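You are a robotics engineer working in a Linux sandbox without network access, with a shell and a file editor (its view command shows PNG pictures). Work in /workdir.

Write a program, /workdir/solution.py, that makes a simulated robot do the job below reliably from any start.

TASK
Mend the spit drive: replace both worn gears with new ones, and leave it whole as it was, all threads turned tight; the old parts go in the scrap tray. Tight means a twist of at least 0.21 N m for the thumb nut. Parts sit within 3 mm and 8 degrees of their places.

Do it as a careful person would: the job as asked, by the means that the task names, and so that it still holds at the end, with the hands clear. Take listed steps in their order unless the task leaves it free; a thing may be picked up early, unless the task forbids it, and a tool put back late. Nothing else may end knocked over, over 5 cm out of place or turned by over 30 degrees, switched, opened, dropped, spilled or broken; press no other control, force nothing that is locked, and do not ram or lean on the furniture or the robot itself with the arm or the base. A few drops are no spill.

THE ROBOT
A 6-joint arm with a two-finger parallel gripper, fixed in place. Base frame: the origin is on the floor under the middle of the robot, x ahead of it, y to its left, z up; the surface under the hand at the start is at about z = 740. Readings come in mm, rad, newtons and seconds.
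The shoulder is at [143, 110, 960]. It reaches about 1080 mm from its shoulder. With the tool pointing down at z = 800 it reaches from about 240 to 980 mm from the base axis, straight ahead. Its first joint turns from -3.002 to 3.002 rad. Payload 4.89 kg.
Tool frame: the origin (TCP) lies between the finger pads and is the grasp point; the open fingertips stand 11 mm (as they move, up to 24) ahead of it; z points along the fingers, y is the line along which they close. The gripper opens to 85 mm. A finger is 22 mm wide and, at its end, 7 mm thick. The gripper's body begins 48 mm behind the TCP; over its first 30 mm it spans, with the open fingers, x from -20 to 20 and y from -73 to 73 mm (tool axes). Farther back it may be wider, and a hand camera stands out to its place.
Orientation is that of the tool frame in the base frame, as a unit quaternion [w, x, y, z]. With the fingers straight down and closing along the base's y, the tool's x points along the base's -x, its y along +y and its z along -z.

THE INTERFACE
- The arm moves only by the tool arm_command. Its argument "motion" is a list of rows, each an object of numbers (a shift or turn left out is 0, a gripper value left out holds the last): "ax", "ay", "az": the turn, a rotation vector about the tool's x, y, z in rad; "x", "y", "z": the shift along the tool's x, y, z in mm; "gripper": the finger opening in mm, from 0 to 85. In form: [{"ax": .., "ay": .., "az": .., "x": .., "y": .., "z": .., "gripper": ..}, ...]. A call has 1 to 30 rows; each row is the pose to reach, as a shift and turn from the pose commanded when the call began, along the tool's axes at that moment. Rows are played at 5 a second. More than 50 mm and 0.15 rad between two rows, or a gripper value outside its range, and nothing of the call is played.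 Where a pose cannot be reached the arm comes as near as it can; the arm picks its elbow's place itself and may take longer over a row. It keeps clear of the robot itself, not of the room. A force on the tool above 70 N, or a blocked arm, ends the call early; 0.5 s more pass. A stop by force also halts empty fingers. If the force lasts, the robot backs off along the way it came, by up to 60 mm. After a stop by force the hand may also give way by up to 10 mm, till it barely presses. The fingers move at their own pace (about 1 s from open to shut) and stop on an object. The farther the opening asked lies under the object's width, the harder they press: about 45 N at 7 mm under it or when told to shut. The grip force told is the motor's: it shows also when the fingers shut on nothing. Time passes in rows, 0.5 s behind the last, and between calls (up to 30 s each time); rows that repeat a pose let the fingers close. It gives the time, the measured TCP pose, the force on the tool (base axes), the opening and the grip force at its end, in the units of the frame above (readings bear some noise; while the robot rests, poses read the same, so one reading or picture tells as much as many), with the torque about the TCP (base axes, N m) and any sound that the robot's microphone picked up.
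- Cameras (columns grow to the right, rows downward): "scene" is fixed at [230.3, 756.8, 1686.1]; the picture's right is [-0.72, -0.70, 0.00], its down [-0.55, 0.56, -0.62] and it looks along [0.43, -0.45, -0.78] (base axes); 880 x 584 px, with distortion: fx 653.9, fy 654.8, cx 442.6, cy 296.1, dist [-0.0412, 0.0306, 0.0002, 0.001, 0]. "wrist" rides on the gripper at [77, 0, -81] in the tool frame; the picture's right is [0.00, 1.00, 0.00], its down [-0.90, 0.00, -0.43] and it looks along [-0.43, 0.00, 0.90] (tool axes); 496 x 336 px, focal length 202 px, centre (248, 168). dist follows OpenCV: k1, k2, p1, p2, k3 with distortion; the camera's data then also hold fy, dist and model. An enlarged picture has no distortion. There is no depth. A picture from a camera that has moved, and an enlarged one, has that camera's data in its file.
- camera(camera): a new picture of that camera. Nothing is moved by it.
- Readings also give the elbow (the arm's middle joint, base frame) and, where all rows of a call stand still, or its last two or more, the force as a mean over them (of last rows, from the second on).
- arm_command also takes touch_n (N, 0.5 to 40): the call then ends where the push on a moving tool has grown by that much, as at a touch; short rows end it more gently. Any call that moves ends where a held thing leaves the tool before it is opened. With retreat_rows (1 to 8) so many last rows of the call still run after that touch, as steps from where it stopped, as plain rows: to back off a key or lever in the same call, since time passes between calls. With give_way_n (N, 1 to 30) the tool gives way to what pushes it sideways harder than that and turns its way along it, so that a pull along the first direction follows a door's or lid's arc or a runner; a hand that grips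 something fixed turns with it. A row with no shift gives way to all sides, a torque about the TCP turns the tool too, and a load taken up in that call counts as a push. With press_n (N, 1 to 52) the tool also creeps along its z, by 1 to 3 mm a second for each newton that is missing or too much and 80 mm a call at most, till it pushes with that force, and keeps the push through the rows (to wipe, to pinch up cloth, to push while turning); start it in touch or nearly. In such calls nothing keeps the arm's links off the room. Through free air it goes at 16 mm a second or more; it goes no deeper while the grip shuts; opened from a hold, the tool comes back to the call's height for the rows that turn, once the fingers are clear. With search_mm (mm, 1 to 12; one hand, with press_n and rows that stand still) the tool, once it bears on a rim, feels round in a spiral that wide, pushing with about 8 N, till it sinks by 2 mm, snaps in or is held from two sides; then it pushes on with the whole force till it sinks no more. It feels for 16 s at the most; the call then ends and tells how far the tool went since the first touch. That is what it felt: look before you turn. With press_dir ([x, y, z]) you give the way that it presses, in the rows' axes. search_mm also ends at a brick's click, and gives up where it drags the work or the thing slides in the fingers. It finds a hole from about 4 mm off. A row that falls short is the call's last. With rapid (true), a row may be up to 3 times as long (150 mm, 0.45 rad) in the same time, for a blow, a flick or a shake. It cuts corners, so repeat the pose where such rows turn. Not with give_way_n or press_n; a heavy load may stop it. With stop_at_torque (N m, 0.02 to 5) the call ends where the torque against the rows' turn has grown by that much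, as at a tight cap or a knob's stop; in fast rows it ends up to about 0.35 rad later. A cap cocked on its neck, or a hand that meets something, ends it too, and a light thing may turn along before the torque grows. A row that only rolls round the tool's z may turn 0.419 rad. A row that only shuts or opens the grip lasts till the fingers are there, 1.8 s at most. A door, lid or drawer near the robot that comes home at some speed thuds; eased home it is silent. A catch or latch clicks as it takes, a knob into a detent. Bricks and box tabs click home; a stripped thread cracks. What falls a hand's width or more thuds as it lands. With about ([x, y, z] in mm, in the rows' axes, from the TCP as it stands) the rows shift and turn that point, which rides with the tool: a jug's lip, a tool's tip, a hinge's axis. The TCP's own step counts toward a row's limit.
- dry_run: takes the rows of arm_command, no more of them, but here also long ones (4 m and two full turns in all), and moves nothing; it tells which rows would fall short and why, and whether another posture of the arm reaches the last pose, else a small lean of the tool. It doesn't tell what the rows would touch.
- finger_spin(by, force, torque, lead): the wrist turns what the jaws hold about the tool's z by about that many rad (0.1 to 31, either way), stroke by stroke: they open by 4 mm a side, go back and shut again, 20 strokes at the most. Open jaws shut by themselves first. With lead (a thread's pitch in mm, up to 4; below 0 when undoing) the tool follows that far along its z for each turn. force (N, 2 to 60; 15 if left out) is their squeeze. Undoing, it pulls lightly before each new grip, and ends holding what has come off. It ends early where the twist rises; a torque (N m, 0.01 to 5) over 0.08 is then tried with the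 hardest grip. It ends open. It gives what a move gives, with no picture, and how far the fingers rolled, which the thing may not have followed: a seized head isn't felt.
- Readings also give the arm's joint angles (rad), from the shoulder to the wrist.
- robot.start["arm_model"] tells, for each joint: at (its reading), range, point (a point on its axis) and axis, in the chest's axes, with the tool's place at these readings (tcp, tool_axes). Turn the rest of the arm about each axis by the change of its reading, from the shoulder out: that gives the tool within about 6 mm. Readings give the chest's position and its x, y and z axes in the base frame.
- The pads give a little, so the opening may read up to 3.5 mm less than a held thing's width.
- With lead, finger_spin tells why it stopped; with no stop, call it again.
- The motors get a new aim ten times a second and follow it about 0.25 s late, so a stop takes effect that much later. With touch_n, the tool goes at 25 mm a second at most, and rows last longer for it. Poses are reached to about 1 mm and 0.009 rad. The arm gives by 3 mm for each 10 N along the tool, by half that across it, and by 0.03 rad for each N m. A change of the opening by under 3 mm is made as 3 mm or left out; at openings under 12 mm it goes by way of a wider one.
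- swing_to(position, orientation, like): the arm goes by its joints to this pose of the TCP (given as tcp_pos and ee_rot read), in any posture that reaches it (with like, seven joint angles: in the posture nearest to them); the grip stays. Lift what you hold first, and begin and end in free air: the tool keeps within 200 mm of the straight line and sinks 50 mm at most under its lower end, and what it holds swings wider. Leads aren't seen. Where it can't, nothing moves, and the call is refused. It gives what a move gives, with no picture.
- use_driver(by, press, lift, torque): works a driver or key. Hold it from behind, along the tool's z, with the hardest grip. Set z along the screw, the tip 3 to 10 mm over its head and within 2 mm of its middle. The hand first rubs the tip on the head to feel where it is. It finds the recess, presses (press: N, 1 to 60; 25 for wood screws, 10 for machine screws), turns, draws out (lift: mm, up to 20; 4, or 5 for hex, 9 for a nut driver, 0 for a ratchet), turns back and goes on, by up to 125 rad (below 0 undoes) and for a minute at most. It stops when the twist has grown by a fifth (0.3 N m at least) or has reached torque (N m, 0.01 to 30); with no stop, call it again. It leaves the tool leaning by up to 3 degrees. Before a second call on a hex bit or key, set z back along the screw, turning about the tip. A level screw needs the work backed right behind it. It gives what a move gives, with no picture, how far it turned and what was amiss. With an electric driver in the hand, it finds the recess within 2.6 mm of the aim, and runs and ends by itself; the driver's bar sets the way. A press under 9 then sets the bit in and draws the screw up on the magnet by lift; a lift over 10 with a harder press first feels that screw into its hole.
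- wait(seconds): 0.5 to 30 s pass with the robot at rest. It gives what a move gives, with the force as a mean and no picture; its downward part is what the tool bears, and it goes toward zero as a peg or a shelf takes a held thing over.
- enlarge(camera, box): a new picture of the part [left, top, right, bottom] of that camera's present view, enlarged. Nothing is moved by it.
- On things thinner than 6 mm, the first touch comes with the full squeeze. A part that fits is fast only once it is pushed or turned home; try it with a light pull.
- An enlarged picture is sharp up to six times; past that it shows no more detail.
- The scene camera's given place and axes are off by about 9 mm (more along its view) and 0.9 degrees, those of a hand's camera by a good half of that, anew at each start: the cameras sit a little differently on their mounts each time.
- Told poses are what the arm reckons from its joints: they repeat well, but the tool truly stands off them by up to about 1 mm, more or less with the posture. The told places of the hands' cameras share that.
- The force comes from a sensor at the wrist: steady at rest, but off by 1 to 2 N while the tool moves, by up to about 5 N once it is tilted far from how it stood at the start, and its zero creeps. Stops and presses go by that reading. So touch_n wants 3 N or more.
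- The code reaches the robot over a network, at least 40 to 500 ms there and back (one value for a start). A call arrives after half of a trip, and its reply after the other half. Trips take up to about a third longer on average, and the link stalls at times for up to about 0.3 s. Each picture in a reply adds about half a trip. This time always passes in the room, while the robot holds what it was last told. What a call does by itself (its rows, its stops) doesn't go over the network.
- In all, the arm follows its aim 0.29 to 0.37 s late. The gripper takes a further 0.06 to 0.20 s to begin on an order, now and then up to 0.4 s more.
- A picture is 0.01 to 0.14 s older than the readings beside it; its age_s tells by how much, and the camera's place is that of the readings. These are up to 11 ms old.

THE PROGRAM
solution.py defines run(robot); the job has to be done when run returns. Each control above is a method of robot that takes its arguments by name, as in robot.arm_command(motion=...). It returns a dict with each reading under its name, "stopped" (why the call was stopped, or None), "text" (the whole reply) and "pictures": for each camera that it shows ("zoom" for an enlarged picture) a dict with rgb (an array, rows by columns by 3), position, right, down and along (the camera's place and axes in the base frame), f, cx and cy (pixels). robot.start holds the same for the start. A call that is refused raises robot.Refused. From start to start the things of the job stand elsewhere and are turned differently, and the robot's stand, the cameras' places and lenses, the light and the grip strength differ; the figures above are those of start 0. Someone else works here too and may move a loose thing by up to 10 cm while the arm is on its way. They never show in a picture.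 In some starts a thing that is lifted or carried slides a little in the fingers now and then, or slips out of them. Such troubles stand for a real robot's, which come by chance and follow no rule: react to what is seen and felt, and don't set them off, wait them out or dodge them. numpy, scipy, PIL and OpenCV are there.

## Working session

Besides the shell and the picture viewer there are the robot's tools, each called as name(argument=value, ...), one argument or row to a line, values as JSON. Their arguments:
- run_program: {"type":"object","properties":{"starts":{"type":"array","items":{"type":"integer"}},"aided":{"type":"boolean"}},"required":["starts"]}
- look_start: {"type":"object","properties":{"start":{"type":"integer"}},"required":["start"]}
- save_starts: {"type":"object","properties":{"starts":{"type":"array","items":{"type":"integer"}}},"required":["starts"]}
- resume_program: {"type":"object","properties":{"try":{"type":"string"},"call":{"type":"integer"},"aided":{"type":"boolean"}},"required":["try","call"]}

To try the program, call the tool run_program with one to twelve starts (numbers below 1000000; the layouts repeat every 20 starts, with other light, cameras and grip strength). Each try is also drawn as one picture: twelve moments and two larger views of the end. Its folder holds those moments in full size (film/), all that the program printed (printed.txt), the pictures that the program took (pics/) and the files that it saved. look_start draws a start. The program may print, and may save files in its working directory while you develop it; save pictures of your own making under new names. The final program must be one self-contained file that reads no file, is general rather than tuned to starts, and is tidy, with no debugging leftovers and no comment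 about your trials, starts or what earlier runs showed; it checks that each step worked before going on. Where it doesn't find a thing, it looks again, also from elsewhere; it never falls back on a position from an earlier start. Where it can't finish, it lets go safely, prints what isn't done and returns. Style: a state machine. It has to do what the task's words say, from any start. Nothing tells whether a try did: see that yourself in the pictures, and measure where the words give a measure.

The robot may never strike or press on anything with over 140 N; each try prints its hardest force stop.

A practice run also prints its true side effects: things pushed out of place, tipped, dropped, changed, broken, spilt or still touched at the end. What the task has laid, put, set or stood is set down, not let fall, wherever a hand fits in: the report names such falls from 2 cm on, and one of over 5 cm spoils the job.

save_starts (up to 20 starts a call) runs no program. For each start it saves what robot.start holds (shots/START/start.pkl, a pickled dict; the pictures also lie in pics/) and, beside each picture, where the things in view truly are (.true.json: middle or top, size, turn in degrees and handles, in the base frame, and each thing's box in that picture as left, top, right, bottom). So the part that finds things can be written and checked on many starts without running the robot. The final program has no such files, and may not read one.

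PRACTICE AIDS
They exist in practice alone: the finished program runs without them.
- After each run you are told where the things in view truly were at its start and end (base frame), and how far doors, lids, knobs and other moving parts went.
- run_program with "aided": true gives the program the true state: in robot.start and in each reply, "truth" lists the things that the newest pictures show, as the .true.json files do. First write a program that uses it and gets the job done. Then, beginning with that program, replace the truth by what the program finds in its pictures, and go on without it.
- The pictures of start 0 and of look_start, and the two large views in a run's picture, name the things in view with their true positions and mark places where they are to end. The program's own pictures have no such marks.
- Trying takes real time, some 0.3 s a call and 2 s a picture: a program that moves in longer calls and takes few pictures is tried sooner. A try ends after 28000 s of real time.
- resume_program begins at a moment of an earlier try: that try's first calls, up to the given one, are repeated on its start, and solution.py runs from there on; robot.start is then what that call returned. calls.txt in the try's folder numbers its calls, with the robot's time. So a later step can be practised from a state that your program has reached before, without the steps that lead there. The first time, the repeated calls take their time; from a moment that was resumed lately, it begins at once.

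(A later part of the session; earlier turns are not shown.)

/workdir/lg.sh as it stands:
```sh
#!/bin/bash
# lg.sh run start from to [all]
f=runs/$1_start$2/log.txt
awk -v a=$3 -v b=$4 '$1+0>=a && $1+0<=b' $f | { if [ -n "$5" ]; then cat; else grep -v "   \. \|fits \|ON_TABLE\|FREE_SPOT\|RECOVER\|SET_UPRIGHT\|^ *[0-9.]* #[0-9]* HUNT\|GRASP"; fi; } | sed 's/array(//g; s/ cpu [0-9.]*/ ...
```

```bash
cd /workdir; cat src/g_job.py
```

```text
# ---------------------------------------------------------------------------- the job

class State(Enum):
    FIND_DRIVE = "find the drive"
    MEASURE_DRIVE = "measure the drive"
    TAKE_STOCK = "find the new gears and the tray"
    PULL_CRANK = "pull the crank"
    UNDO_NUT = "undo the thumb nuts"
    LIFT_COVER = "lift the cover"
    SCRAP_GEAR = "put the worn gears in the tray"
    FIT_GEAR = "fit the new gears"
    FIT_COVER = "put the cover back"
    FIT_NUT = "tighten the thumb nuts"
    FIT_CRANK = "push the crank home"
    CHECK = "check the work"
    DONE = "done"


TRIES = 8               # setbacks that one state may meet before the job is given up
STEPS = 70              # states that may be begun in all


class Job(Worker):
    """The state machine. Each state is a method that gives the next one, and can be begun afresh after a setback."""

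    def run(self):
        state, setbacks = State.FIND_DRIVE, 0
        for _ in range(STEPS):
            try:
                for part in self.parts():
                    if part.lost:
                        self.locate(part)
                state, setbacks = getattr(self, state.name.lower())(), 0
            except (Setback, self.robot.Refused, np.linalg.LinAlgError) as why:
                print(f"Setback while trying to {state.value}: {why}")
                self.recover()
                setbacks += 1
            if state is State.DONE or setbacks >= TRIES:
                break
        self.stand_back()
        undone = [part.name for part in self.parts() if not part.done]
        print("The spit drive is mended." if state is State.DONE else
              f"Not done: could not {state.value}. Not in its final place: {', '.join(undone) or 'everything'}.")

    def find_drive(self):
        ahead = at(*self.arm.shoulder[:2], self.table) @ at(450)
        for bearing in (None, -40, 0, 40):
            if bearing is not None:
                self.arm.move(hand_at((at(*self.arm.shoulder[:2], yaw=bearing))((450, 0, self.table + 340)), bearing))
            self.views = [self.eyes.scene()]
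            drive = sight_drive(self.views[0], ahead, 1000) or sight_drive(self.eyes.wrist(), ahead, 1000)
            if drive:
                self.set_drive(drive)
                return State.MEASURE_DRIVE
        raise Setback("no picture shows it")

    def measure_drive(self):
        """Calibrates both cameras on the drive, and the table's height by a touch on the cover."""
        overviews = [self.overview(*place) for place in LOOKOUTS[:2]]
        self.eyes.woods["wrist"] = overviews[0].wood
        drive = sight_drive(overviews[1], self.drive, 60) or sight_drive(overviews[0], self.drive, 60)
        if drive is None:
            raise Setback("the hand's camera does not show it")
        self.set_drive(drive)
        scene, close = self.eyes.scene(), []
        for turn in (80, -80, 0):
            self.arm.move(hand_at(self.drive((SPITS[1], 0, 140)), self.arm.facing + turn))
            close.append(self.eyes.wrist(self.drive((SPITS[1], 0, 45)), 95))
        touch = hand_at(self.drive((PINS[1], 0, NUT_SEAT + fingertip(0))), self.arm.facing)
        self.arm.move(touch.shifted(z=60), touch.shifted(z=14), opening=0)
        if not self.arm.feel(touch.shifted(z=-12), 4, slow=26):
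            raise Setback("the fingers did not meet the cover")
        self.table += self.arm.tool.p[2] - touch.p[2]
        self.arm.move(touch.shifted(z=90))
        self.eyes.mounts["wrist"], drive = calibrate(close + overviews, self.drive.at_height(self.table))
        self.set_drive(drive)
        self.align_scene(self.views + [scene])
        self.views += [scene] + overviews
        return State.TAKE_STOCK

    def take_stock(self):
        def fitted(name, model, x, z, yaw=0):
            return Part(name, model, self.drive @ at(x, 0, z, yaw), seat=self.drive @ at(x, 0, z, yaw))

        for place in (None,) + LOOKOUTS[2:]:
            if place:
                self.views += [self.overview(*place), self.eyes.scene()]
            self.leaflet = self.leaflet or self.sight_leaflet()
            self.tray = self.tray or next(iter(self.on_table(self.views[-2:] if place else self.views, TRAY, 5, 0.55)), None)
            if self.tray and self.leaflet:
                break
        if not self.tray:
            raise Setback("no picture shows the tray")
        self.worn = [fitted("worn gear", WORN_GEAR, x, GEAR_SEAT, 15) for x in PINS]
        self.nuts = [fitted("thumb nut", NUT, x, NUT_SEAT) for x in STUDS]
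        self.cover = fitted("cover", COVER, 0, COVER_SEAT)
        self.crank = fitted("crank", CRANK, CRANK_SHAFT, CRANK_SEAT)
        for view in self.views:
            seen = sightings(view, CRANK, self.crank.pose, 3, 1.5, keep=1)
            if view.tool and seen and seen[0].good(0.4):
                self.crank.pose = self.crank.seat = at(*self.crank.seat.p, seen[0].pose.yaw)
        self.new = [Part("new gear", NEW_GEAR, pose, off=True) for pose in self.on_table(self.views, NEW_GEAR, 3, 0.5)[:2]]
        while len(self.new) < 2:
            gear = Part("new gear", NEW_GEAR, self.front, off=True)
            self.hunt(gear)
            self.new.append(gear)
        self.new.sort(key=lambda gear: apart(gear.pose, self.drive))
        return State.PULL_CRANK

    def pull_crank(self):
        crank = self.crank
        self.locate(crank)
        if self.mounted(crank):
            if not crank.off:
                crank.seat = at(*crank.seat.p, crank.pose.yaw)
            self.grasp(crank)
            self.lift(crank, 45)
            self.park(crank)
        return State.UNDO_NUT

    def undo_nut(self):
        nut = next(nut for nut in self.nuts if not nut.aside)
        self.locate(nut)
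        if self.mounted(nut):
            if not nut.off:
                nut.seat = nut.pose
            self.unscrew(nut)
            self.lift(nut, 28)
            self.park(nut)
        nut.aside = True
        return State.LIFT_COVER if all(nut.aside for nut in self.nuts) else State.UNDO_NUT

    def lift_cover(self):
        self.locate(self.cover)
        if self.mounted(self.cover):
            self.grasp(self.cover)
            self.lift(self.cover, 40)
            self.park(self.cover)
        return State.SCRAP_GEAR

    def scrap_gear(self):
        gear = next(gear for gear in self.worn if not gear.done)
        self.locate(gear)
        if not self.in_tray(gear):
            square = None
            if not gear.off:
                gear.seat = gear.pose
                square = self.arm.facing + wrap(gear.pose.yaw - self.drive.yaw - 15, 30) - 7.5
            self.grasp(gear, self.plan_grip(gear, square))
            self.lift(gear, 66 if self.mounted(gear) else 30)
            self.put_in_tray(gear)
        gear.done = True
        return State.CHECK if self.cover.done else State.FIT_GEAR

    def fit_gear(self):
        gear, pin = next((new, worn.seat) for new, worn in zip(self.new, self.worn) if not new.done)
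        gear.seat = pin
        if not self.seated(gear):
            phase = self.meshing_phase(pin)
            self.locate(gear)
            self.fetch(gear)
            self.insert(gear, at(*pin.p, phase), 58, force=12)
            self.let_go(gear)
        self.confirm_seated(gear)
        gear.done = True
        return State.FIT_COVER if all(gear.done for gear in self.new) else State.SCRAP_GEAR

    def fit_cover(self):
        cover = self.cover
        self.locate(cover)
        if not self.seated(cover):
            self.fetch(cover)
            self.insert(cover, cover.seat, 40, force=12)
            self.let_go(cover)
            self.confirm_seated(cover)
        cover.done = True
        return State.FIT_NUT

    def fit_nut(self):
        nut = next(nut for nut in self.nuts if not nut.done)
        self.locate(nut)
        if not self.mounted(nut):
            self.fetch(nut)
            self.insert(nut, nut.seat.shifted(z=THREAD_START - NUT_SEAT), 28, force=8, short=4)
            nut.pose, self.held = nut.seat, None
        self.screw_on(nut)
        self.confirm_seated(nut)
        nut.done = True
        return State.FIT_CRANK if all(nut.done for nut in self.nuts) else State.FIT_NUT

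    def fit_crank(self):
        crank = self.crank
        self.locate(crank)
        if not (self.mounted(crank) and self.square(crank)):
            self.fetch(crank)
            self.insert(crank, crank.seat, 30, force=12, short=4)
            self.let_go(crank)
        self.press_home(crank)
        self.confirm_seated(crank)
        crank.done = True
        return State.CHECK

    def check(self):
        self.sight_tray()
        for gear in self.worn:
            seen = self.inspect(gear, 20) or self.examine(gear, gear.pose(WORN_GEAR.heart))
            gear.lost, gear.done = not seen, seen and self.in_tray(gear)
        return State.DONE if all(gear.done for gear in self.worn) else State.SCRAP_GEAR


def run(robot):
    Job(robot).run()
```

```bash
cd /workdir; ls runs | grep 029; W=220 ./lg.sh 029 154 240 520
```

```text
029_start141
029_start144
029_start145
029_start147
029_start148
029_start151
029_start154
029_start159
 278.2 #95 PARK thumb nut
 289.5 #101 LIFT_COVER
 293.1 #103 INSPECT cover -> True [-0.1 -0.6 34. ] y0.0 t0.0 | true [ 0.3 -0.3 34.2] y0.0 t0.0 tilt 0
 300.3 #107 PRINT lift the cover: the held part slipped out
 305.7 #111 SPOTS cover -> [[56.5, -3.4, 61.9]), [-111.3, -3.5, 62.4])]
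 307.7 #113 guesses [(0.91, 0), (0.62, 26), (0.51, 14)]
 310.9 #115 anyhow fit 0.89 shown 0.84 [-0.5 0.9 34.2] y0.0 t0.2
 310.9 #115 EXAMINE cover -> at [56.5 -3.4 61.9] True [-0.5 0.9 34.2] y0.0 t0.2 | true [-0.7 -0.3 34.2] y0.0 t0.0 tilt 0
 315.6 #117 INSPECT cover -> True [-0.7 -0.2 33.9] y0.0 t0.4 | true [-0.7 -0.3 34.2] y0.0 t0.0 tilt 0
 315.6 #117 LIFT_COVER
 317.4 #119 INSPECT cover -> True [-0.8 -0.2 33.8] y0.0 t0.5 | true [-0.7 -0.3 34.2] y0.0 t0.0 tilt 0
 325.4 #123 PARK cover
 334.5 #128 SCRAP_GEAR
 337.1 #130 INSPECT worn gear -> True [21. -0.2 8. ] y15.0 t0.0 | true [21.3 -0.3 8.2] y15.0 t0.0 tilt 0
 348.5 #135 DROP worn gear [148.2 -15.9 91.5] y18.4 t0.0
 350.9 #137 PRINT put the worn gears in the tray: injected slip of the worn gear
 355.8 #141 SPOTS worn gear -> [[123.5, -11.9, 27. ]), [230.8, -37.4, 40.3]), [255.7, -90.3, 39.9])]
 357.9 #143 guesses [(0.71, 89), (0.47, 104), (0.46, 75), (0.34, 128), (0.33, 69), (0.3, 93)]
 362.7 #145 anyhow fit 0.69 shown 0.40 [131.8 -19.9 25.4] y-126.1 t89.8
 362.7 #145 EXAMINE worn gear -> at [123.5 -11.9 27. ] True [131.8 -19.9 25.4] y-126.1 t89.8 | true [122.3 -13.3 1.2] y-127.0 t0.0 tilt 90
 362.7 #153 PLAN_RESCUE worn gear -> [108.1 -2.3 45.4] y143.0 t9.8 w 15.4 euler [53. -9.8 -0.3] room 1.6
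 393.9 #158 PARK worn gear
 406.2 #165 SPOTS worn gear -> [[119.1, -33. , 43. ]), [227.9, -80. , 30.2]), [113.6, -48.8, 10. ])]
 409.0 #167 guesses [(0.54, 108), (0.42, 110), (0.38, 68), (0.34, 102), (0.3, 113), (0.29, 105)]
 415.0 #169 anyhow fit 0.37 shown 0.35 [113.6 -36.4 25.8] y-88.6 t107.4
 415.0 #169 EXAMINE worn gear -> at [119.1 -33. 43. ] False [ 20. -230. 15.5] y-113.1 t51.0 | true [128.3 -14.3 6.2] y-77.0 t0.0 tilt 0
 424.8 #171 guesses [(0.34, 95), (0.32, 105), (0.29, 98), (0.28, 111), (0.29, 87), (0.28, 83)]
 424.8 #171 EXAMINE worn gear -> at [119.1 -33. 43. ] False [ 20. -230. 15.5] y-113.1 t51.0 | true [128.3 -14.3 6.2] y-77.0 t0.0 tilt 0
 430.8 #173 guesses [(0.28, 69), (0.21, 94), (0.15, 110), (0.16, 76), (0.12, 116), (0.12, 118)]
 430.8 #173 EXAMINE worn gear -> at [227.9 -80. 30.2] False [ 20. -230. 15.5] y-113.1 t51.0 | true [128.3 -14.3 6.2] y-77.0 t0.0 tilt 0
 434.4 #175 guesses [(0.33, 90), (0.3, 110), (0.3, 87), (0.28, 68), (0.27, 94), (0.27, 106)]
 434.4 #175 EXAMINE worn gear -> at [113.6 -48.8 10. ] False [ 20. -230. 15.5] y-113.1 t51.0 | true [128.3 -14.3 6.2] y-77.0 t0.0 tilt 0
 439.5 #177 SPOTS worn gear -> [[108.1, -18.7, 33.2]), [-65.1, -49.4, 19.9]), [-668.4, -20.5, 10. ])]
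 443.4 #179 guesses [(0.33, 113), (0.31, 112), (0.29, 81), (0.29, 67), (0.28, 94), (0.27, 69)]
 443.4 #179 EXAMINE worn gear -> at [108.1 -18.7 33.2] False [ 20. -230. 15.5] y-113.1 t51.0 | true [128.3 -14.3 6.2] y-77.0 t0.0 tilt 0
 448.6 #181 guesses [(0.81, 0), (0.38, 19), (0.35, 76), (0.34, 73), (0.3, 169), (0.28, 101)]
 453.6 #183 anyhow fit 0.80 shown 0.44 [127.7 -14.5 6.2] y13.5 t0.3
 453.6 #183 EXAMINE worn gear -> at [108.1 -18.7 33.2] True [127.7 -14.5 6.2] y13.5 t0.3 | true [128.3 -14.3 6.2] y-77.0 t0.0 tilt 0
 453.6 #188 PLAN_RESCUE worn gear -> [120.9 -10.5 45.9] y148.5 t0.3 w 15.4 euler [58.5 0.3 -0.1] room 0.6
 485.2 #193 PARK worn gear
 495.4 #200 SPOTS worn gear -> [[ 121.4, -236.8, 10. ]), [ 209.4, -172.8, 10. ]), [228.5, -61.9, 37.4])]
 498.1 #202 guesses [(0.8, 0), (0.69, 179), (0.41, 18), (0.33, 154), (0.29, 91), (0.3, 20)]
 503.5 #204 anyhow fit 0.76 shown 0.61 [ 119.8 -230. -0.3] y-105.0 t0.3
 503.5 #204 EXAMINE worn gear -> at [ 119.6 -230.1 7. ] True [ 119.8 -230. 0.1] y-105.0 t0.3 | true [ 119.3 -230.3 0.2] y-135.0 t0.0 tilt 0
 509.2 #206 INSPECT worn gear -> True [ 119.8 -230.2 0. ] y-105.0 t0.0 | true [ 119.3 -230.3 0.2] y-135.0 t0.0 tilt 0
 509.2 #206 SCRAP_GEAR
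 510.9 #208 INSPECT worn gear -> True [ 119.7 -230.2 0. ] y-105.0 t0.0 | true [ 119.3 -230.3 0.2] y-135.0 t0.0 tilt 0
```

```bash
cd /workdir; cat src/e_bench.py
```

```text
# ---------------------------------------------------------------------------- planning

HOVER = 45              # how far back from its grip the hand looks at a part
PLAY = 14               # how much wider than a part the fingers open
TIGHT_PLAY = 9          # the same for a part that has fallen among other things
MOST_LEAN = 62          # how far off the vertical the hand may point
CAMERA_LEAN = 37        # the same with its camera underneath
PINCHES = ((0, 9), (0, 5), (5, 5), (-5, 5), (8, 3), (-8, 3))    # places on a pad: across it, and back from its tip


def awkwardness(up):
    """By how much the hand leans too far, given the vertical in the axes of a hand that points down."""
    return np.maximum(angle_between(up, UP) - MOST_LEAN, 0) + np.maximum(90 - CAMERA_LEAN - angle_between(up, (1, 0, 0)), 0)


class Bench:
    """What is known of the table and the things on it, and the grips, places and ways planned from that."""

    def __init__(self, arm):
        self.arm = arm
        self.table = TABLE
        self.drive = None       # the drive's frame
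        self.front = None       # the same place, with the robot toward -y
        self.views = []         # pictures of the table as it was found
        self.leaflet = self.tray = self.crank = self.cover = self.held = None
        self.nuts, self.worn, self.new = [], [], []
        self.blocked = []       # places on the table where nothing is to be set down
        self.pinched = []       # the tool's poses in the pinches made so far at tumbled parts
        self.chance = np.random.default_rng(0)

    def set_drive(self, drive):
        self.drive = drive.level().at_height(self.table)
        behind = self.drive.inverse()(self.arm.shoulder)[1] > 0
        self.front = self.drive @ at(yaw=180 * behind)
        self.arm.facing = wrap(self.front.yaw + 90)

    def parts(self):
        return [part for part in [self.crank, self.cover] + self.nuts + self.worn + self.new if part]

    def obstacles(self, but=None, fine=False):
        solids = placed(DRIVE_DETAIL if fine else DRIVE_BULK, self.drive)
        solids += placed(LEAFLET_BULK, self.leaflet) if self.leaflet else []
        solids += placed(TRAY_DETAIL if fine else TRAY_BULK, self.tray) if self.tray else []
        return solids + [solid for part in self.parts() if part not in (but, self.held) and not part.lost for solid in part.bulk()]

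    def table_top(self, rise=0):
        return Solid(UP[None], np.array([self.table + rise]))

    def over(self, x, y, z):
        """The hand, square and pointing down, over a place in front of the drive."""
        return self.arm.within_reach(hand_at(self.front((x, y, z)), self.arm.facing))

    def mounted(self, part, pose=None):
        """Whether a part is on its pin, stud or shafts, though maybe not all the way down."""
        pose = pose or part.pose
        return part.seat is not None and apart(pose, part.seat) < 6 and pose.tilt < 15

    def square(self, part):
        """Whether a part points the way that it does in the drive."""
        return part.model.round or abs(wrap(part.pose.yaw - part.seat.yaw)) < 4

    def seated(self, part):
        down = part.pose.p[2] < part.seat.p[2] + 1.8 and part.pose.tilt < 5
        return down and apart(part.pose, part.seat) < 2.5 and self.square(part)

    def in_tray(self, part):
        x, y, z = self.tray.inverse()(part.pose(part.model.middle))
        return abs(x) < 58 and abs(y) < 43 and z < 28

    def stands(self, part):
        """Whether a part can be taken by its usual grip: from its place in the drive, or upright from the table."""
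        model, mounted = part.model, self.mounted(part)
        if not mounted and (angle_between(model.upright, part.pose.R[2]) > (4 if model.round else 8) or model.lowest(part.pose) > self.table + 3):
            return False
        tool = self.plan_grip(part)
        if not model.round and abs(wrap(hand_yaw(part.seat @ part.pose.inverse() @ tool) - self.arm.facing)) > 100:
            return False
        return mounted or (self.room(tool, model.width + PLAY, self.obstacles(part)) > 2 and self.arm.spare_reach(tool) > 0)

    def resting(self, model, pose):
        """How a part stands on the table at a pose's place and heading."""
        standing = at(*pose.p, pose.yaw) @ Pose(R=turn_between(model.upright, UP))
        return standing.shifted(z=self.table - model.lowest(standing))

    def room(self, tool, opening, solids, fine=False):
        """How near the open hand comes to the solids on its way in to a pose."""
        points = hand_points(opening, fine)
        return clearance(np.vstack([backed(tool, way)(points) for way in (0, 20, HOVER)]), solids)

    def plan_way(self, target, opening):
        """The lowest clear route for the hand, and what it holds, to a pose."""
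        arm, solids = self.arm, self.obstacles() + [self.table_top()]
        points = hand_points(round(opening))
        if self.held:
            points = np.vstack([points, self.held.grip(self.held.model.surface)])
        need = min(10, clearance(arm.aim(points), solids) - 1, clearance(target(points), solids) - 1)

        def room(route):
            poses = [pose for leg in zip((arm.aim,) + route, route) for pose in arm.between(*leg, 25)]
            return min(clearance(np.vstack([pose(points) for pose in poses]), solids),
                       min(arm.spare_reach(pose) for pose in poses) + 10)

        heights = max(arm.aim.p[2], target.p[2]) + np.array([0, 20, 45, 80, 130])
        detour = self.over(0, -120, 130)
        routes = [(target,)] + [(arm.aim.at_height(z), target.at_height(z), target) for z in heights]
        routes += [(arm.aim.at_height(z), detour.at_height(z), target.at_height(z), target) for z in heights]
        return next((route for route in routes if room(route) >= need), None) or max(routes, key=room)

    def plan_grip(self, part, yaw=None):
        """The tool's pose for a part's usual grip: clear of its neighbours, and upright if that can be."""
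        model, facing = part.model, self.arm.facing

        def tool_at(yaw, lean):
            slant = np.sin(np.radians(lean))
            tips = part.pose @ at(*model.grip, yaw - part.pose.yaw) @ at(11 * slant, 0, 11 * slant)
            return backed(tips @ hand_at((0, 0, 0), 0, lean), fingertip(model.width))

        if not model.round:
            return tool_at(facing + wrap(part.pose.yaw + 90 - facing, 180), 0)
        if yaw is not None or self.mounted(part):
            return tool_at(facing if yaw is None else yaw, 0)
        solids = self.obstacles(part)

        def overreach(tool):
            return max(0, 10 - min(self.arm.spare_reach(tool.shifted(z=z)) for z in (0, HOVER)))

        def cost(option):
            tool = tool_at(*option)
            return (20 * max(0, 12 - self.room(tool, model.width + PLAY, solids)) + 30 * overreach(tool)
                    + option[1] * (1 if overreach(tool_at(facing, 0)) else 25) + abs(option[0] - facing) / 10)

        if cost((facing, 0)) == 0:
            return tool_at(facing, 0)
        return tool_at(*min(itertools.product(facing + np.arange(-90, 91, 15), range(0, CAMERA_LEAN, 6)), key=cost))

    def pinches(self, part):
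        """All the ways to pinch a part as it lies: their cost, its pose in the tool frame, and its width there."""
        model = part.model
        for (frame, width, cost), approach in itertools.product(model.holds, range(0, 360, 10)):
            pads = frame @ hand_at((0, 0, 0), 0, approach)
            hand = part.pose @ pads @ DOWN
            if awkwardness(hand.R[2]) > 0 or abs(wrap(hand.yaw - self.arm.facing)) > MOST_TURN:
                continue
            fingers = finger_solids(Pose(), width + 3) + finger_solids(Pose(), width + TIGHT_PLAY)
            for across, depth in PINCHES:
                grip = (pads @ at(across, 0, depth - fingertip(width))).inverse()
                body = grip(model.points)
                if body[:, 2].min() > -42 and clearance(body, fingers) > 0.5:
                    yield cost + hand.tilt / 2 + 3 * abs(across) + 3 * (9 - depth), grip, width

    def plan_rescue(self, part):
        """The tool's pose and the width for picking up a tumbled part so that it can be set down nearer upright."""
        solids, options = self.obstacles(part, fine=True) + [self.table_top(-1.3)], []
        for cost, grip, width in self.pinches(part):
            rest_cost, regrips, _ = self.plan_rest(part, grip, width)
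            futile = regrips > 0 and regrips >= part.model.nearest_rest(part.pose)[1]
            tool = part.pose @ grip.inverse()
            tries = sum(np.linalg.norm(tool.p - other.p) < 15 and (tool.R * other.R).sum(axis=0).min() > 0.9 for other in self.pinched)
            options.append((cost + rest_cost + 150 * futile + 120 * tries + self.chance.uniform(0, 15), tool, width))
        best, least = None, np.inf
        for cost, tool, width in sorted(options, key=lambda option: option[0]):
            if cost >= least:
                break
            if min(self.arm.spare_reach(pose) for pose in (tool, backed(tool, HOVER), tool.shifted(z=60))) > 5:
                room = self.room(tool, width + TIGHT_PLAY, solids, fine=True)
                cost += 25 * max(0, 3.5 - room) + 150 * max(0, -room)
                if cost < least and room > -3 and self.arm.reaches(self.over(0, -120, 130), tool):
                    best, least = (tool, width), cost
        if best is None:
            raise Setback(f"the {part.name} cannot be reached")
        return best

    def plan_rest(self, part, grip, width):
        """The best way to set down a part held so: its cost, the regrips still to go, and its pose over the origin."""
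        model, facing, held = part.model, self.arm.facing, DOWN @ grip
        ups, regrips, leeways = (np.repeat(column, 4, axis=0) for column in zip(*model.rests))
        ups = ups @ held.R.T
        tipping = np.minimum(leeways * np.tile(np.linspace(0, 1, 4), len(model.rests)), angle_between(ups, UP))
        leans = angle_between(ups, UP) - tipping
        ups = np.column_stack([unit(ups[:, :2]) * np.sin(np.radians(leans))[:, None], np.cos(np.radians(leans))])
        falls = (held(model.points) @ ups.T).min(axis=0) - (DOWN(hand_points(width + PLAY)) @ ups.T).min(axis=0)
        costs = 100 * regrips + 1.5 * tipping + leans / 2 + 50 * awkwardness(ups) + 15 * np.maximum(falls + 1, 0)
        best = costs.argmin()
        hand = Pose(R=turn_between(ups[best], UP))
        wanted = 0 if model.round or regrips[best] else wrap(hand.yaw + part.seat.yaw - (hand @ held).yaw - facing)
        pose = at(yaw=facing + np.clip(wanted, -95, 95) - hand.yaw) @ hand @ held
        return costs[best] + max(0, abs(wanted) - 90), regrips[best], Pose((0, 0, pose.p[2] - model.lowest(pose)), pose.R)

    def free_spot(self, part, taken=()):
        """The nearest pose on bare table for the part as it is held, with room for the hand and to grip the others."""
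        model, hand = part.model, hand_points(part.width + PLAY)
        solids = self.obstacles(part) + self.blocked + list(taken)
        gears = [solid for gear in self.new if gear is not part for solid in gear.bulk()]
        _, regrips, attitude = self.plan_rest(part, part.grip, part.width)
        start = self.front.inverse()(part.pose.p)
        places = itertools.product(range(-380, 381, 20), range(-310, -60, 20), (0, -25, 25, -55, 55))
        places = sorted(places, key=lambda place: np.hypot(*place[:2] - start[:2]) + 4 * abs(place[2]) + 2 * max(0, -240 - place[1]))
        for margin in (110, 70, 35, 15)[0 if regrips else 2:]:
            for x, y, turn in places:
                pose = at(*self.front((x, y, 0)), turn) @ attitude
                tool, body = pose @ part.grip.inverse(), pose(model.surface)
                if (clearance(body, solids) > margin and clearance(body, gears) > min(1.5 * margin, margin + 20)
                        and self.arm.spare_reach(hand_at(pose(model.grip) + 90 * UP, 0)) > max(40, margin)
                        and min(self.arm.spare_reach(tool), self.arm.spare_reach(backed(tool, HOVER))) > 20
                        and abs(wrap(hand_yaw(tool) - self.arm.facing)) < MOST_TURN and clearance(tool(hand), solids) > 10
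                        and self.bare(pose, model) and self.arm.reaches(self.over(0, -120, 130), tool)):
                    return pose
        raise Setback(f"there is no room to set the {part.name} down")

    def rule_out(self, pose):
        self.blocked.append(prism(ring(20, 8), 0, 20).placed(at(*pose.p[:2], self.table)))

    def wood(self, points):
        """For each point, whether it showed as bare table at the outset."""
        return np.max([view.has("wood", points) for view in self.views], axis=0)

    def bare(self, pose, model):
        return self.wood(lifted(pose(np.vstack([model.surface, model.surround]))[:, :2], self.table)).mean() > 0.97

    def tray_spot(self, gear):
        """Where a worn gear is to stand in the tray, clear of the other one."""
        others = [other.pose(other.model.middle) for other in self.worn if other is not gear and self.in_tray(other)]
        places = [self.tray((side * x, y, TRAY_FLOOR)) for x, y in ((27, 0), (38, 20), (38, -20)) for side in (1, -1)]
        place = max(places, key=lambda place: min([47] + [np.linalg.norm((place - other)[:2]) for other in others]))
        return at(*place, (self.arm.aim @ gear.grip).yaw)
```

```bash
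cd /workdir; cat src/b_parts.py
```

```text
# ---------------------------------------------------------------------------- the parts

TABLE = 740                 # height of the table top, until it has been felt

# Places in the drive's frame: origin on the table under its middle, x toward the crank.
SPITS = (63, -21, -105)
PINS = (21, -63)
STUDS = (154, -154)
CRANK_SHAFT = 105
RIB = 21
GEAR_SEAT, COVER_SEAT, NUT_SEAT, THREAD_START, CRANK_SEAT = 8, 34, 37, 44, 48
PITCH = 1.15                # of the studs' thread
TRAY_FLOOR = 4
CRANK_REST = 16             # set down, the crank tips onto the end of its arm by this much


@dataclass(eq=False)
class Model:
    """What a thing looks like and how it is held, in a frame at the middle of its foot."""
    edges: np.ndarray           # samples (point, direction) of its edges
    probes: list                # (colour, points) that show on it
    solids: list                # its bulk
    rounds: list = ()           # (y, radius, bottom, top) of its round bodies
    period: float = 360         # the turn after which it looks the same
    grip: tuple = (0, 0, 0)     # where the fingertips end when they hold it upright
    round: bool = False         # whether it can be gripped from any side
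    holds: list = ()            # (frame, width, cost) of the ways to pinch it along the frame's y, the usual one first
    rests: list = ()            # (up, regrips to go, leeway) of its stable attitudes, the upright one first
    middle: np.ndarray = field(init=False)
    radius: float = field(init=False)
    points: np.ndarray = field(init=False)      # points all over it
    surface: np.ndarray = field(init=False)     # fewer of them
    surround: np.ndarray = field(init=False)    # points just outside it

    def __post_init__(self):
        flanks = [lifted(ring(radius, 16, 0, y), z) for y, radius, bottom, top in self.rounds for z in np.arange(bottom, top, 4)]
        points = self.points = np.vstack([self.edges[:, :3]] + flanks)
        self.middle = (points.min(axis=0) + points.max(axis=0)) / 2
        self.radius = np.linalg.norm((points - self.middle)[:, :2], axis=1).max()
        self.surface = points[::max(1, len(points) // 100)]
        ways = lifted(ring(1, 16), 0)
        self.surround = points[(points @ ways.T).argmax(axis=0)] + ways * (8 + self.radius / 10)

    @property
    def width(self):
        return self.holds[0][1]

    @property
    def heart(self):
        """The middle of the patch that has its main colour."""
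        return self.probes[0][1].mean(axis=0)

    @property
    def upright(self):
        return self.rests[0][0]

    def seen_from(self, eye):
        """The edge samples that show from a point in the model's frame, with the outlines of its round bodies."""
        edges = [self.edges]
        for y, radius, bottom, top in self.rounds:
            aside = np.degrees(np.arccos(radius / max(np.hypot(eye[0], eye[1] - y), radius)))
            flanks = [ring(radius, 1, 0, y, heading(eye[:2] - (0, y)) + side * aside)[0] for side in (1, -1)]
            edges.append(uprights(flanks, bottom, top))
        edges = np.vstack(edges)
        edges = edges[np.abs((unit(eye - edges[:, :3]) * edges[:, 3:]).sum(axis=1)) < 0.8]
        for solid in self.solids:
            edges = edges[~solid.hides(edges[:, :3], eye)]
        return edges

    def aspects(self):
        """Directions from which the thing looks different."""
        return [tipped(angle, toward) for angle in range(0, 181, 15) for toward in
                np.linspace(0, self.period, 1 + int(np.sin(np.radians(angle)) * (2.5 if self.round else 23)), endpoint=False)]

    def alike(self, a, b):
        """Whether two poses are much the same, apart from a round thing's turn about its axis."""
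        axes = [2] if self.round else [1, 2]
        return np.linalg.norm(a(self.middle) - b(self.middle)) < 6 and (a.R * b.R).sum(axis=0)[axes].min() > 0.97

    def turned(self, pose, R):
        """The pose turned about the thing's middle."""
        return Pose(pose(self.middle), R @ pose.R) @ Pose(-self.middle)

    def nearest_rest(self, pose):
        return max(self.rests, key=lambda rest: rest[0] @ pose.R[2])

    def lowest(self, pose):
        return pose(self.points)[:, 2].min()


def toothed(teeth, root, z):
    """Edge samples round a gear's teeth at one height."""
    flank = np.array([(root, 1.9), (root + 3.75, 1.86), (root + 6.35, 0.7)])
    next_root = at(yaw=360 / teeth)((root, -1.9, 0))[:2]
    tooth = outline(np.vstack([flank * (1, -1), flank[::-1], next_root]), z, closed=False)
    return np.vstack([moved(tooth, at(yaw=k * 360 / teeth)) for k in range(teeth)])


def tipped(angle, toward=0):
    """The direction that lies so far off z."""
    return at(yaw=toward, pitch=angle).R[:, 2]


def crosswise(middle, width, headings):
    """Pinches that close level, along each of some headings."""
    return [(at(*middle, closing - 90), width, 0) for closing in headings]


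def idler_model(colour):
    tooth = prism(np.array([(10, -1.9), (18, -1.9), (20.6, -0.7), (20.6, 0.7), (18, 1.9), (10, 1.9)]), 0, 10)
    edges = [toothed(12, 14.25, 10), toothed(12, 14.25, 0), uprights(ring(20.6, 12), 0, 10),
             circle(8, 24), circle(4.2, 24, 16), circle(4.2, 0, 16)]
    between_teeth = range(15, 360, 30)
    by_faces = [(at(yaw=turn) @ at(out, 0, 5, pitch=askew, roll=side), width, 3 * abs(askew)) for turn in range(0, 360, 30)
                for askew, out, width in ((0, 14.5, 10), (25, 17, 15), (-25, 17, 15)) for side in (90, -90)]
    by_two_teeth = [(at(yaw=turn + first) @ at(out, 0, 5, roll=side), width, 45) for turn in range(0, 360, 30)
                    for first, out, width in ((0, 10, 36), (15, 14.2, 30)) for side in (0, 180)]
    return Model(np.vstack(edges), [(colour, lifted(np.vstack([ring(12, 12), ring(17, 12)]), 7))],
                 [prism(ring(8, 12), 9, 24), prism(ring(14.25, 12), 0, 10)]
                 + [tooth.placed(at(yaw=30 * k)) for k in range(12)],
                 rounds=[(0, 8, 10, 24)], period=30, grip=(0, 0, 12.6), round=True,
                 holds=crosswise((0, 0, 18), 15.4, between_teeth) + crosswise((0, 0, 5), 40.2, between_teeth) + by_faces + by_two_teeth,
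                 rests=[(tipped(0), 0, 51), (tipped(180), 2, 0)]
                 + [(tipped(angle, toward), regrips, 0) for angle, regrips in ((90, 1), (131, 2)) for toward in between_teeth])


def spit_model():
    return Model(np.vstack([toothed(16, 20.25, 10), circle(7.5, 45)]), [("brass", lifted(ring(16, 12), 10))],
                 [prism(ring(9, 12), 9, 43.5)], period=22.5, grip=(0, 0, 34), round=True,
                 holds=crosswise((0, 0, 40), 17.5, [0]))


def nut_model():
    rim, flats = ring(15.05, 12), range(15, 360, 30)
    edges = [outline(rim, 16, 3), outline(rim, 5, 3), circle(4.3, 16, 16), circle(8, 0), circle(4.3, 0, 16)]
    return Model(np.vstack(edges), [("black", lifted(ring(10, 12), 12))], [prism(rim, 5, 16), prism(ring(8, 12), 0, 6)],
                 rounds=[(0, 14.8, 5, 16), (0, 8, 0, 5)], period=30, grip=(0, 0, 3), round=True,
                 holds=crosswise((0, 0, 10.5), 28.8, flats) + [(at(z=8, roll=side), 16, 0) for side in (90, -90)],
                 rests=[(tipped(0), 0, 25), (tipped(180), 2, 25)] + [(tipped(90, toward), 1, 12) for toward in flats])


def crank_model():
    arm = [outline(np.array(side), z, pieces, closed=False) for z in (13, 16.5) for side, pieces in
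           (([(6.6, -11), (6.6, -56)], 14), ([(-6.6, -11), (-6.6, -56)], 14), ([(6.6, -56), (-6.6, -56)], 3))]
    edges = [circle(11.5, 18), circle(11.9, 0), circle(6, 0, 12), circle(6, 52.7, 12, y=-48), circle(8.9, 49.7, 20, y=-48)]
    return Model(np.vstack(edges + arm),
                 [("grey", np.vstack([lifted(ring(6, 8), 15), [(0, y, 15) for y in (-16, -20, -24)]]))],
                 [prism(ring(11.5, 12), 0, 18), prism(ring(8.9, 12, y=-48), 16, 49.7), prism(ring(6, 8, y=-48), 49, 52.7),
                  prism(rectangle(13.2, 50, y=-31), 13, 16.5)],
                 rounds=[(0, 11.9, 0, 18), (-48, 8.9, 17, 50)], grip=(0, 0, 2.6),
                 holds=crosswise((0, 0, 8), 24, range(0, 360, 30)) + crosswise((0, -48, 36), 17.6, range(0, 360, 30)),
                 rests=[(tipped(CRANK_REST, 90), 0, 20), (tipped(90, 4), 1, 15), (tipped(90, 176), 1, 15), (tipped(147, -90), 2, 5)])


def plate_edges(z):
    sides = outline(rectangle(340, 80.2), z, 40)
    ends = np.abs(sides[:, 4]) > 0.5
    return np.vstack([sides[~ends], sides[ends][::3], outline(rectangle(8.3, 41.4, RIB), z + 22.3, 4)])


def plate_probes(z):
    spots = [(x, y) for x in range(-150, 151, 25) for y in (-30, 30) if y > 0 or 0 < x < 80]
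    return "red", lifted(np.array(spots), z)


def cover_model():
    holes = [circle(10, 3, 16, x) for x in SPITS + (CRANK_SHAFT,)] + [circle(5, 3, 12, x) for x in STUDS]
    return Model(np.vstack([plate_edges(3), outline(rectangle(340, 80.2), 0, 2)] + holes), [plate_probes(3)],
                 [prism(rectangle(10, 43, RIB), 3, 25), prism(rectangle(340, 80), 0, 3)],
                 grip=(RIB, 0, 5), holds=crosswise((RIB, 0, 15), 10, (0, 180)), rests=[(tipped(0), 0, 10)])


def drive_model():
    """The closed drive."""
    tops = [circle(7.5, 53, 16, x) for x in SPITS] + [outline(rectangle(6.5, 6.5, x), 53, 3) for x in SPITS]
    nuts = [outline(ring(15.05, 12, x), 53, 2) for x in STUDS]
    return Model(np.vstack([plate_edges(37)] + tops + nuts),
                 [plate_probes(37), ("brass", lifted(np.vstack([ring(5.8, 4, x) for x in SPITS]), 53)),
                  ("black", lifted(np.vstack([ring(9, 4, x) for x in STUDS]), 53))],
                 [prism(ring(15, 12, x), 37, 52.5) for x in STUDS] + [prism(rectangle(26, 70, 111, -22), 48, 101)])


def tray_model():
    rims = np.vstack([outline(rectangle(130.5, 100.5), 28, 20), outline(rectangle(126, 96), 29, 10)])
    straight = (np.abs(rims[:, 0]) < 56) | (np.abs(rims[:, 1]) < 41)
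    floor = np.array([(x, y) for x in range(-48, 49, 16) for y in (-30, 30)] + [(0, 0)])
    return Model(rims[straight], [("grey", lifted(floor, 15))], [], period=180)


def leaflet_model():
    """The instruction card, which leans back toward y."""
    face = at(z=132.3, roll=63)
    paper = np.array([(x, y) for x in range(-200, 201, 50) for y in (-138, -46, 46, 138)])
    return Model(moved(outline(rectangle(421, 297), 0, 24), face), [("grey", face(lifted(paper, 0)))], [])


NEW_GEAR, WORN_GEAR, SPIT_GEAR = idler_model("white"), idler_model("brown"), spit_model()
NUT, CRANK, COVER, DRIVE = nut_model(), crank_model(), cover_model(), drive_model()
TRAY, LEAFLET = tray_model(), leaflet_model()

# The room that the larger things take up, roughly and in detail.
DRIVE_BULK = [prism(rectangle(340, 80), 0, 37), prism(rectangle(320, 22), 0, 60), prism(rectangle(390, 24), 0, 7)]
DRIVE_DETAIL = box(340, 80, 3, 5, 34) + DRIVE_BULK[2:] + [
    prism(ring(radius, 12, x), 0, top) for places, radius, top in
    ((SPITS, 26, 18), (SPITS, 9, 53), ((CRANK_SHAFT,), 20, 18), ((CRANK_SHAFT,), 9, 48), ((CRANK_SHAFT,), 6, 58),
     (STUDS, 8, 34), (STUDS, 4, 55), (PINS, 3.5, 22)) for x in places]
GEAR_BULK = [prism(ring(21.5, 12), 0, 10), prism(ring(8.5, 8), 0, 24)]
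TRAY_BULK, TRAY_DETAIL = [prism(rectangle(131, 101), 0, 30)], box(131, 101, 3, TRAY_FLOOR, 30)
LEAFLET_BULK = [prism(np.array([(-68, 0), (128, 0), (73, 268), (66, 268)]), -211, 211).placed(at(yaw=90, roll=90))]


@dataclass(eq=False)
class Part:
    """A loose thing and what is known of it."""
    name: str
    model: Model
    pose: Pose
    seat: Pose = None       # its place in the drive
    grip: Pose = None       # its pose in the tool frame, while it is held
    width: float = 0        # how wide it is where it is held
    off: bool = False       # whether it has been moved from its place in the drive
    aside: bool = False     # whether it has been laid aside
    lost: bool = False      # whether it has to be looked for
    done: bool = False      # whether it is where it has to end

    def bulk(self):
        return placed(GEAR_BULK if self.model in (NEW_GEAR, WORN_GEAR) else self.model.solids, self.pose)
```

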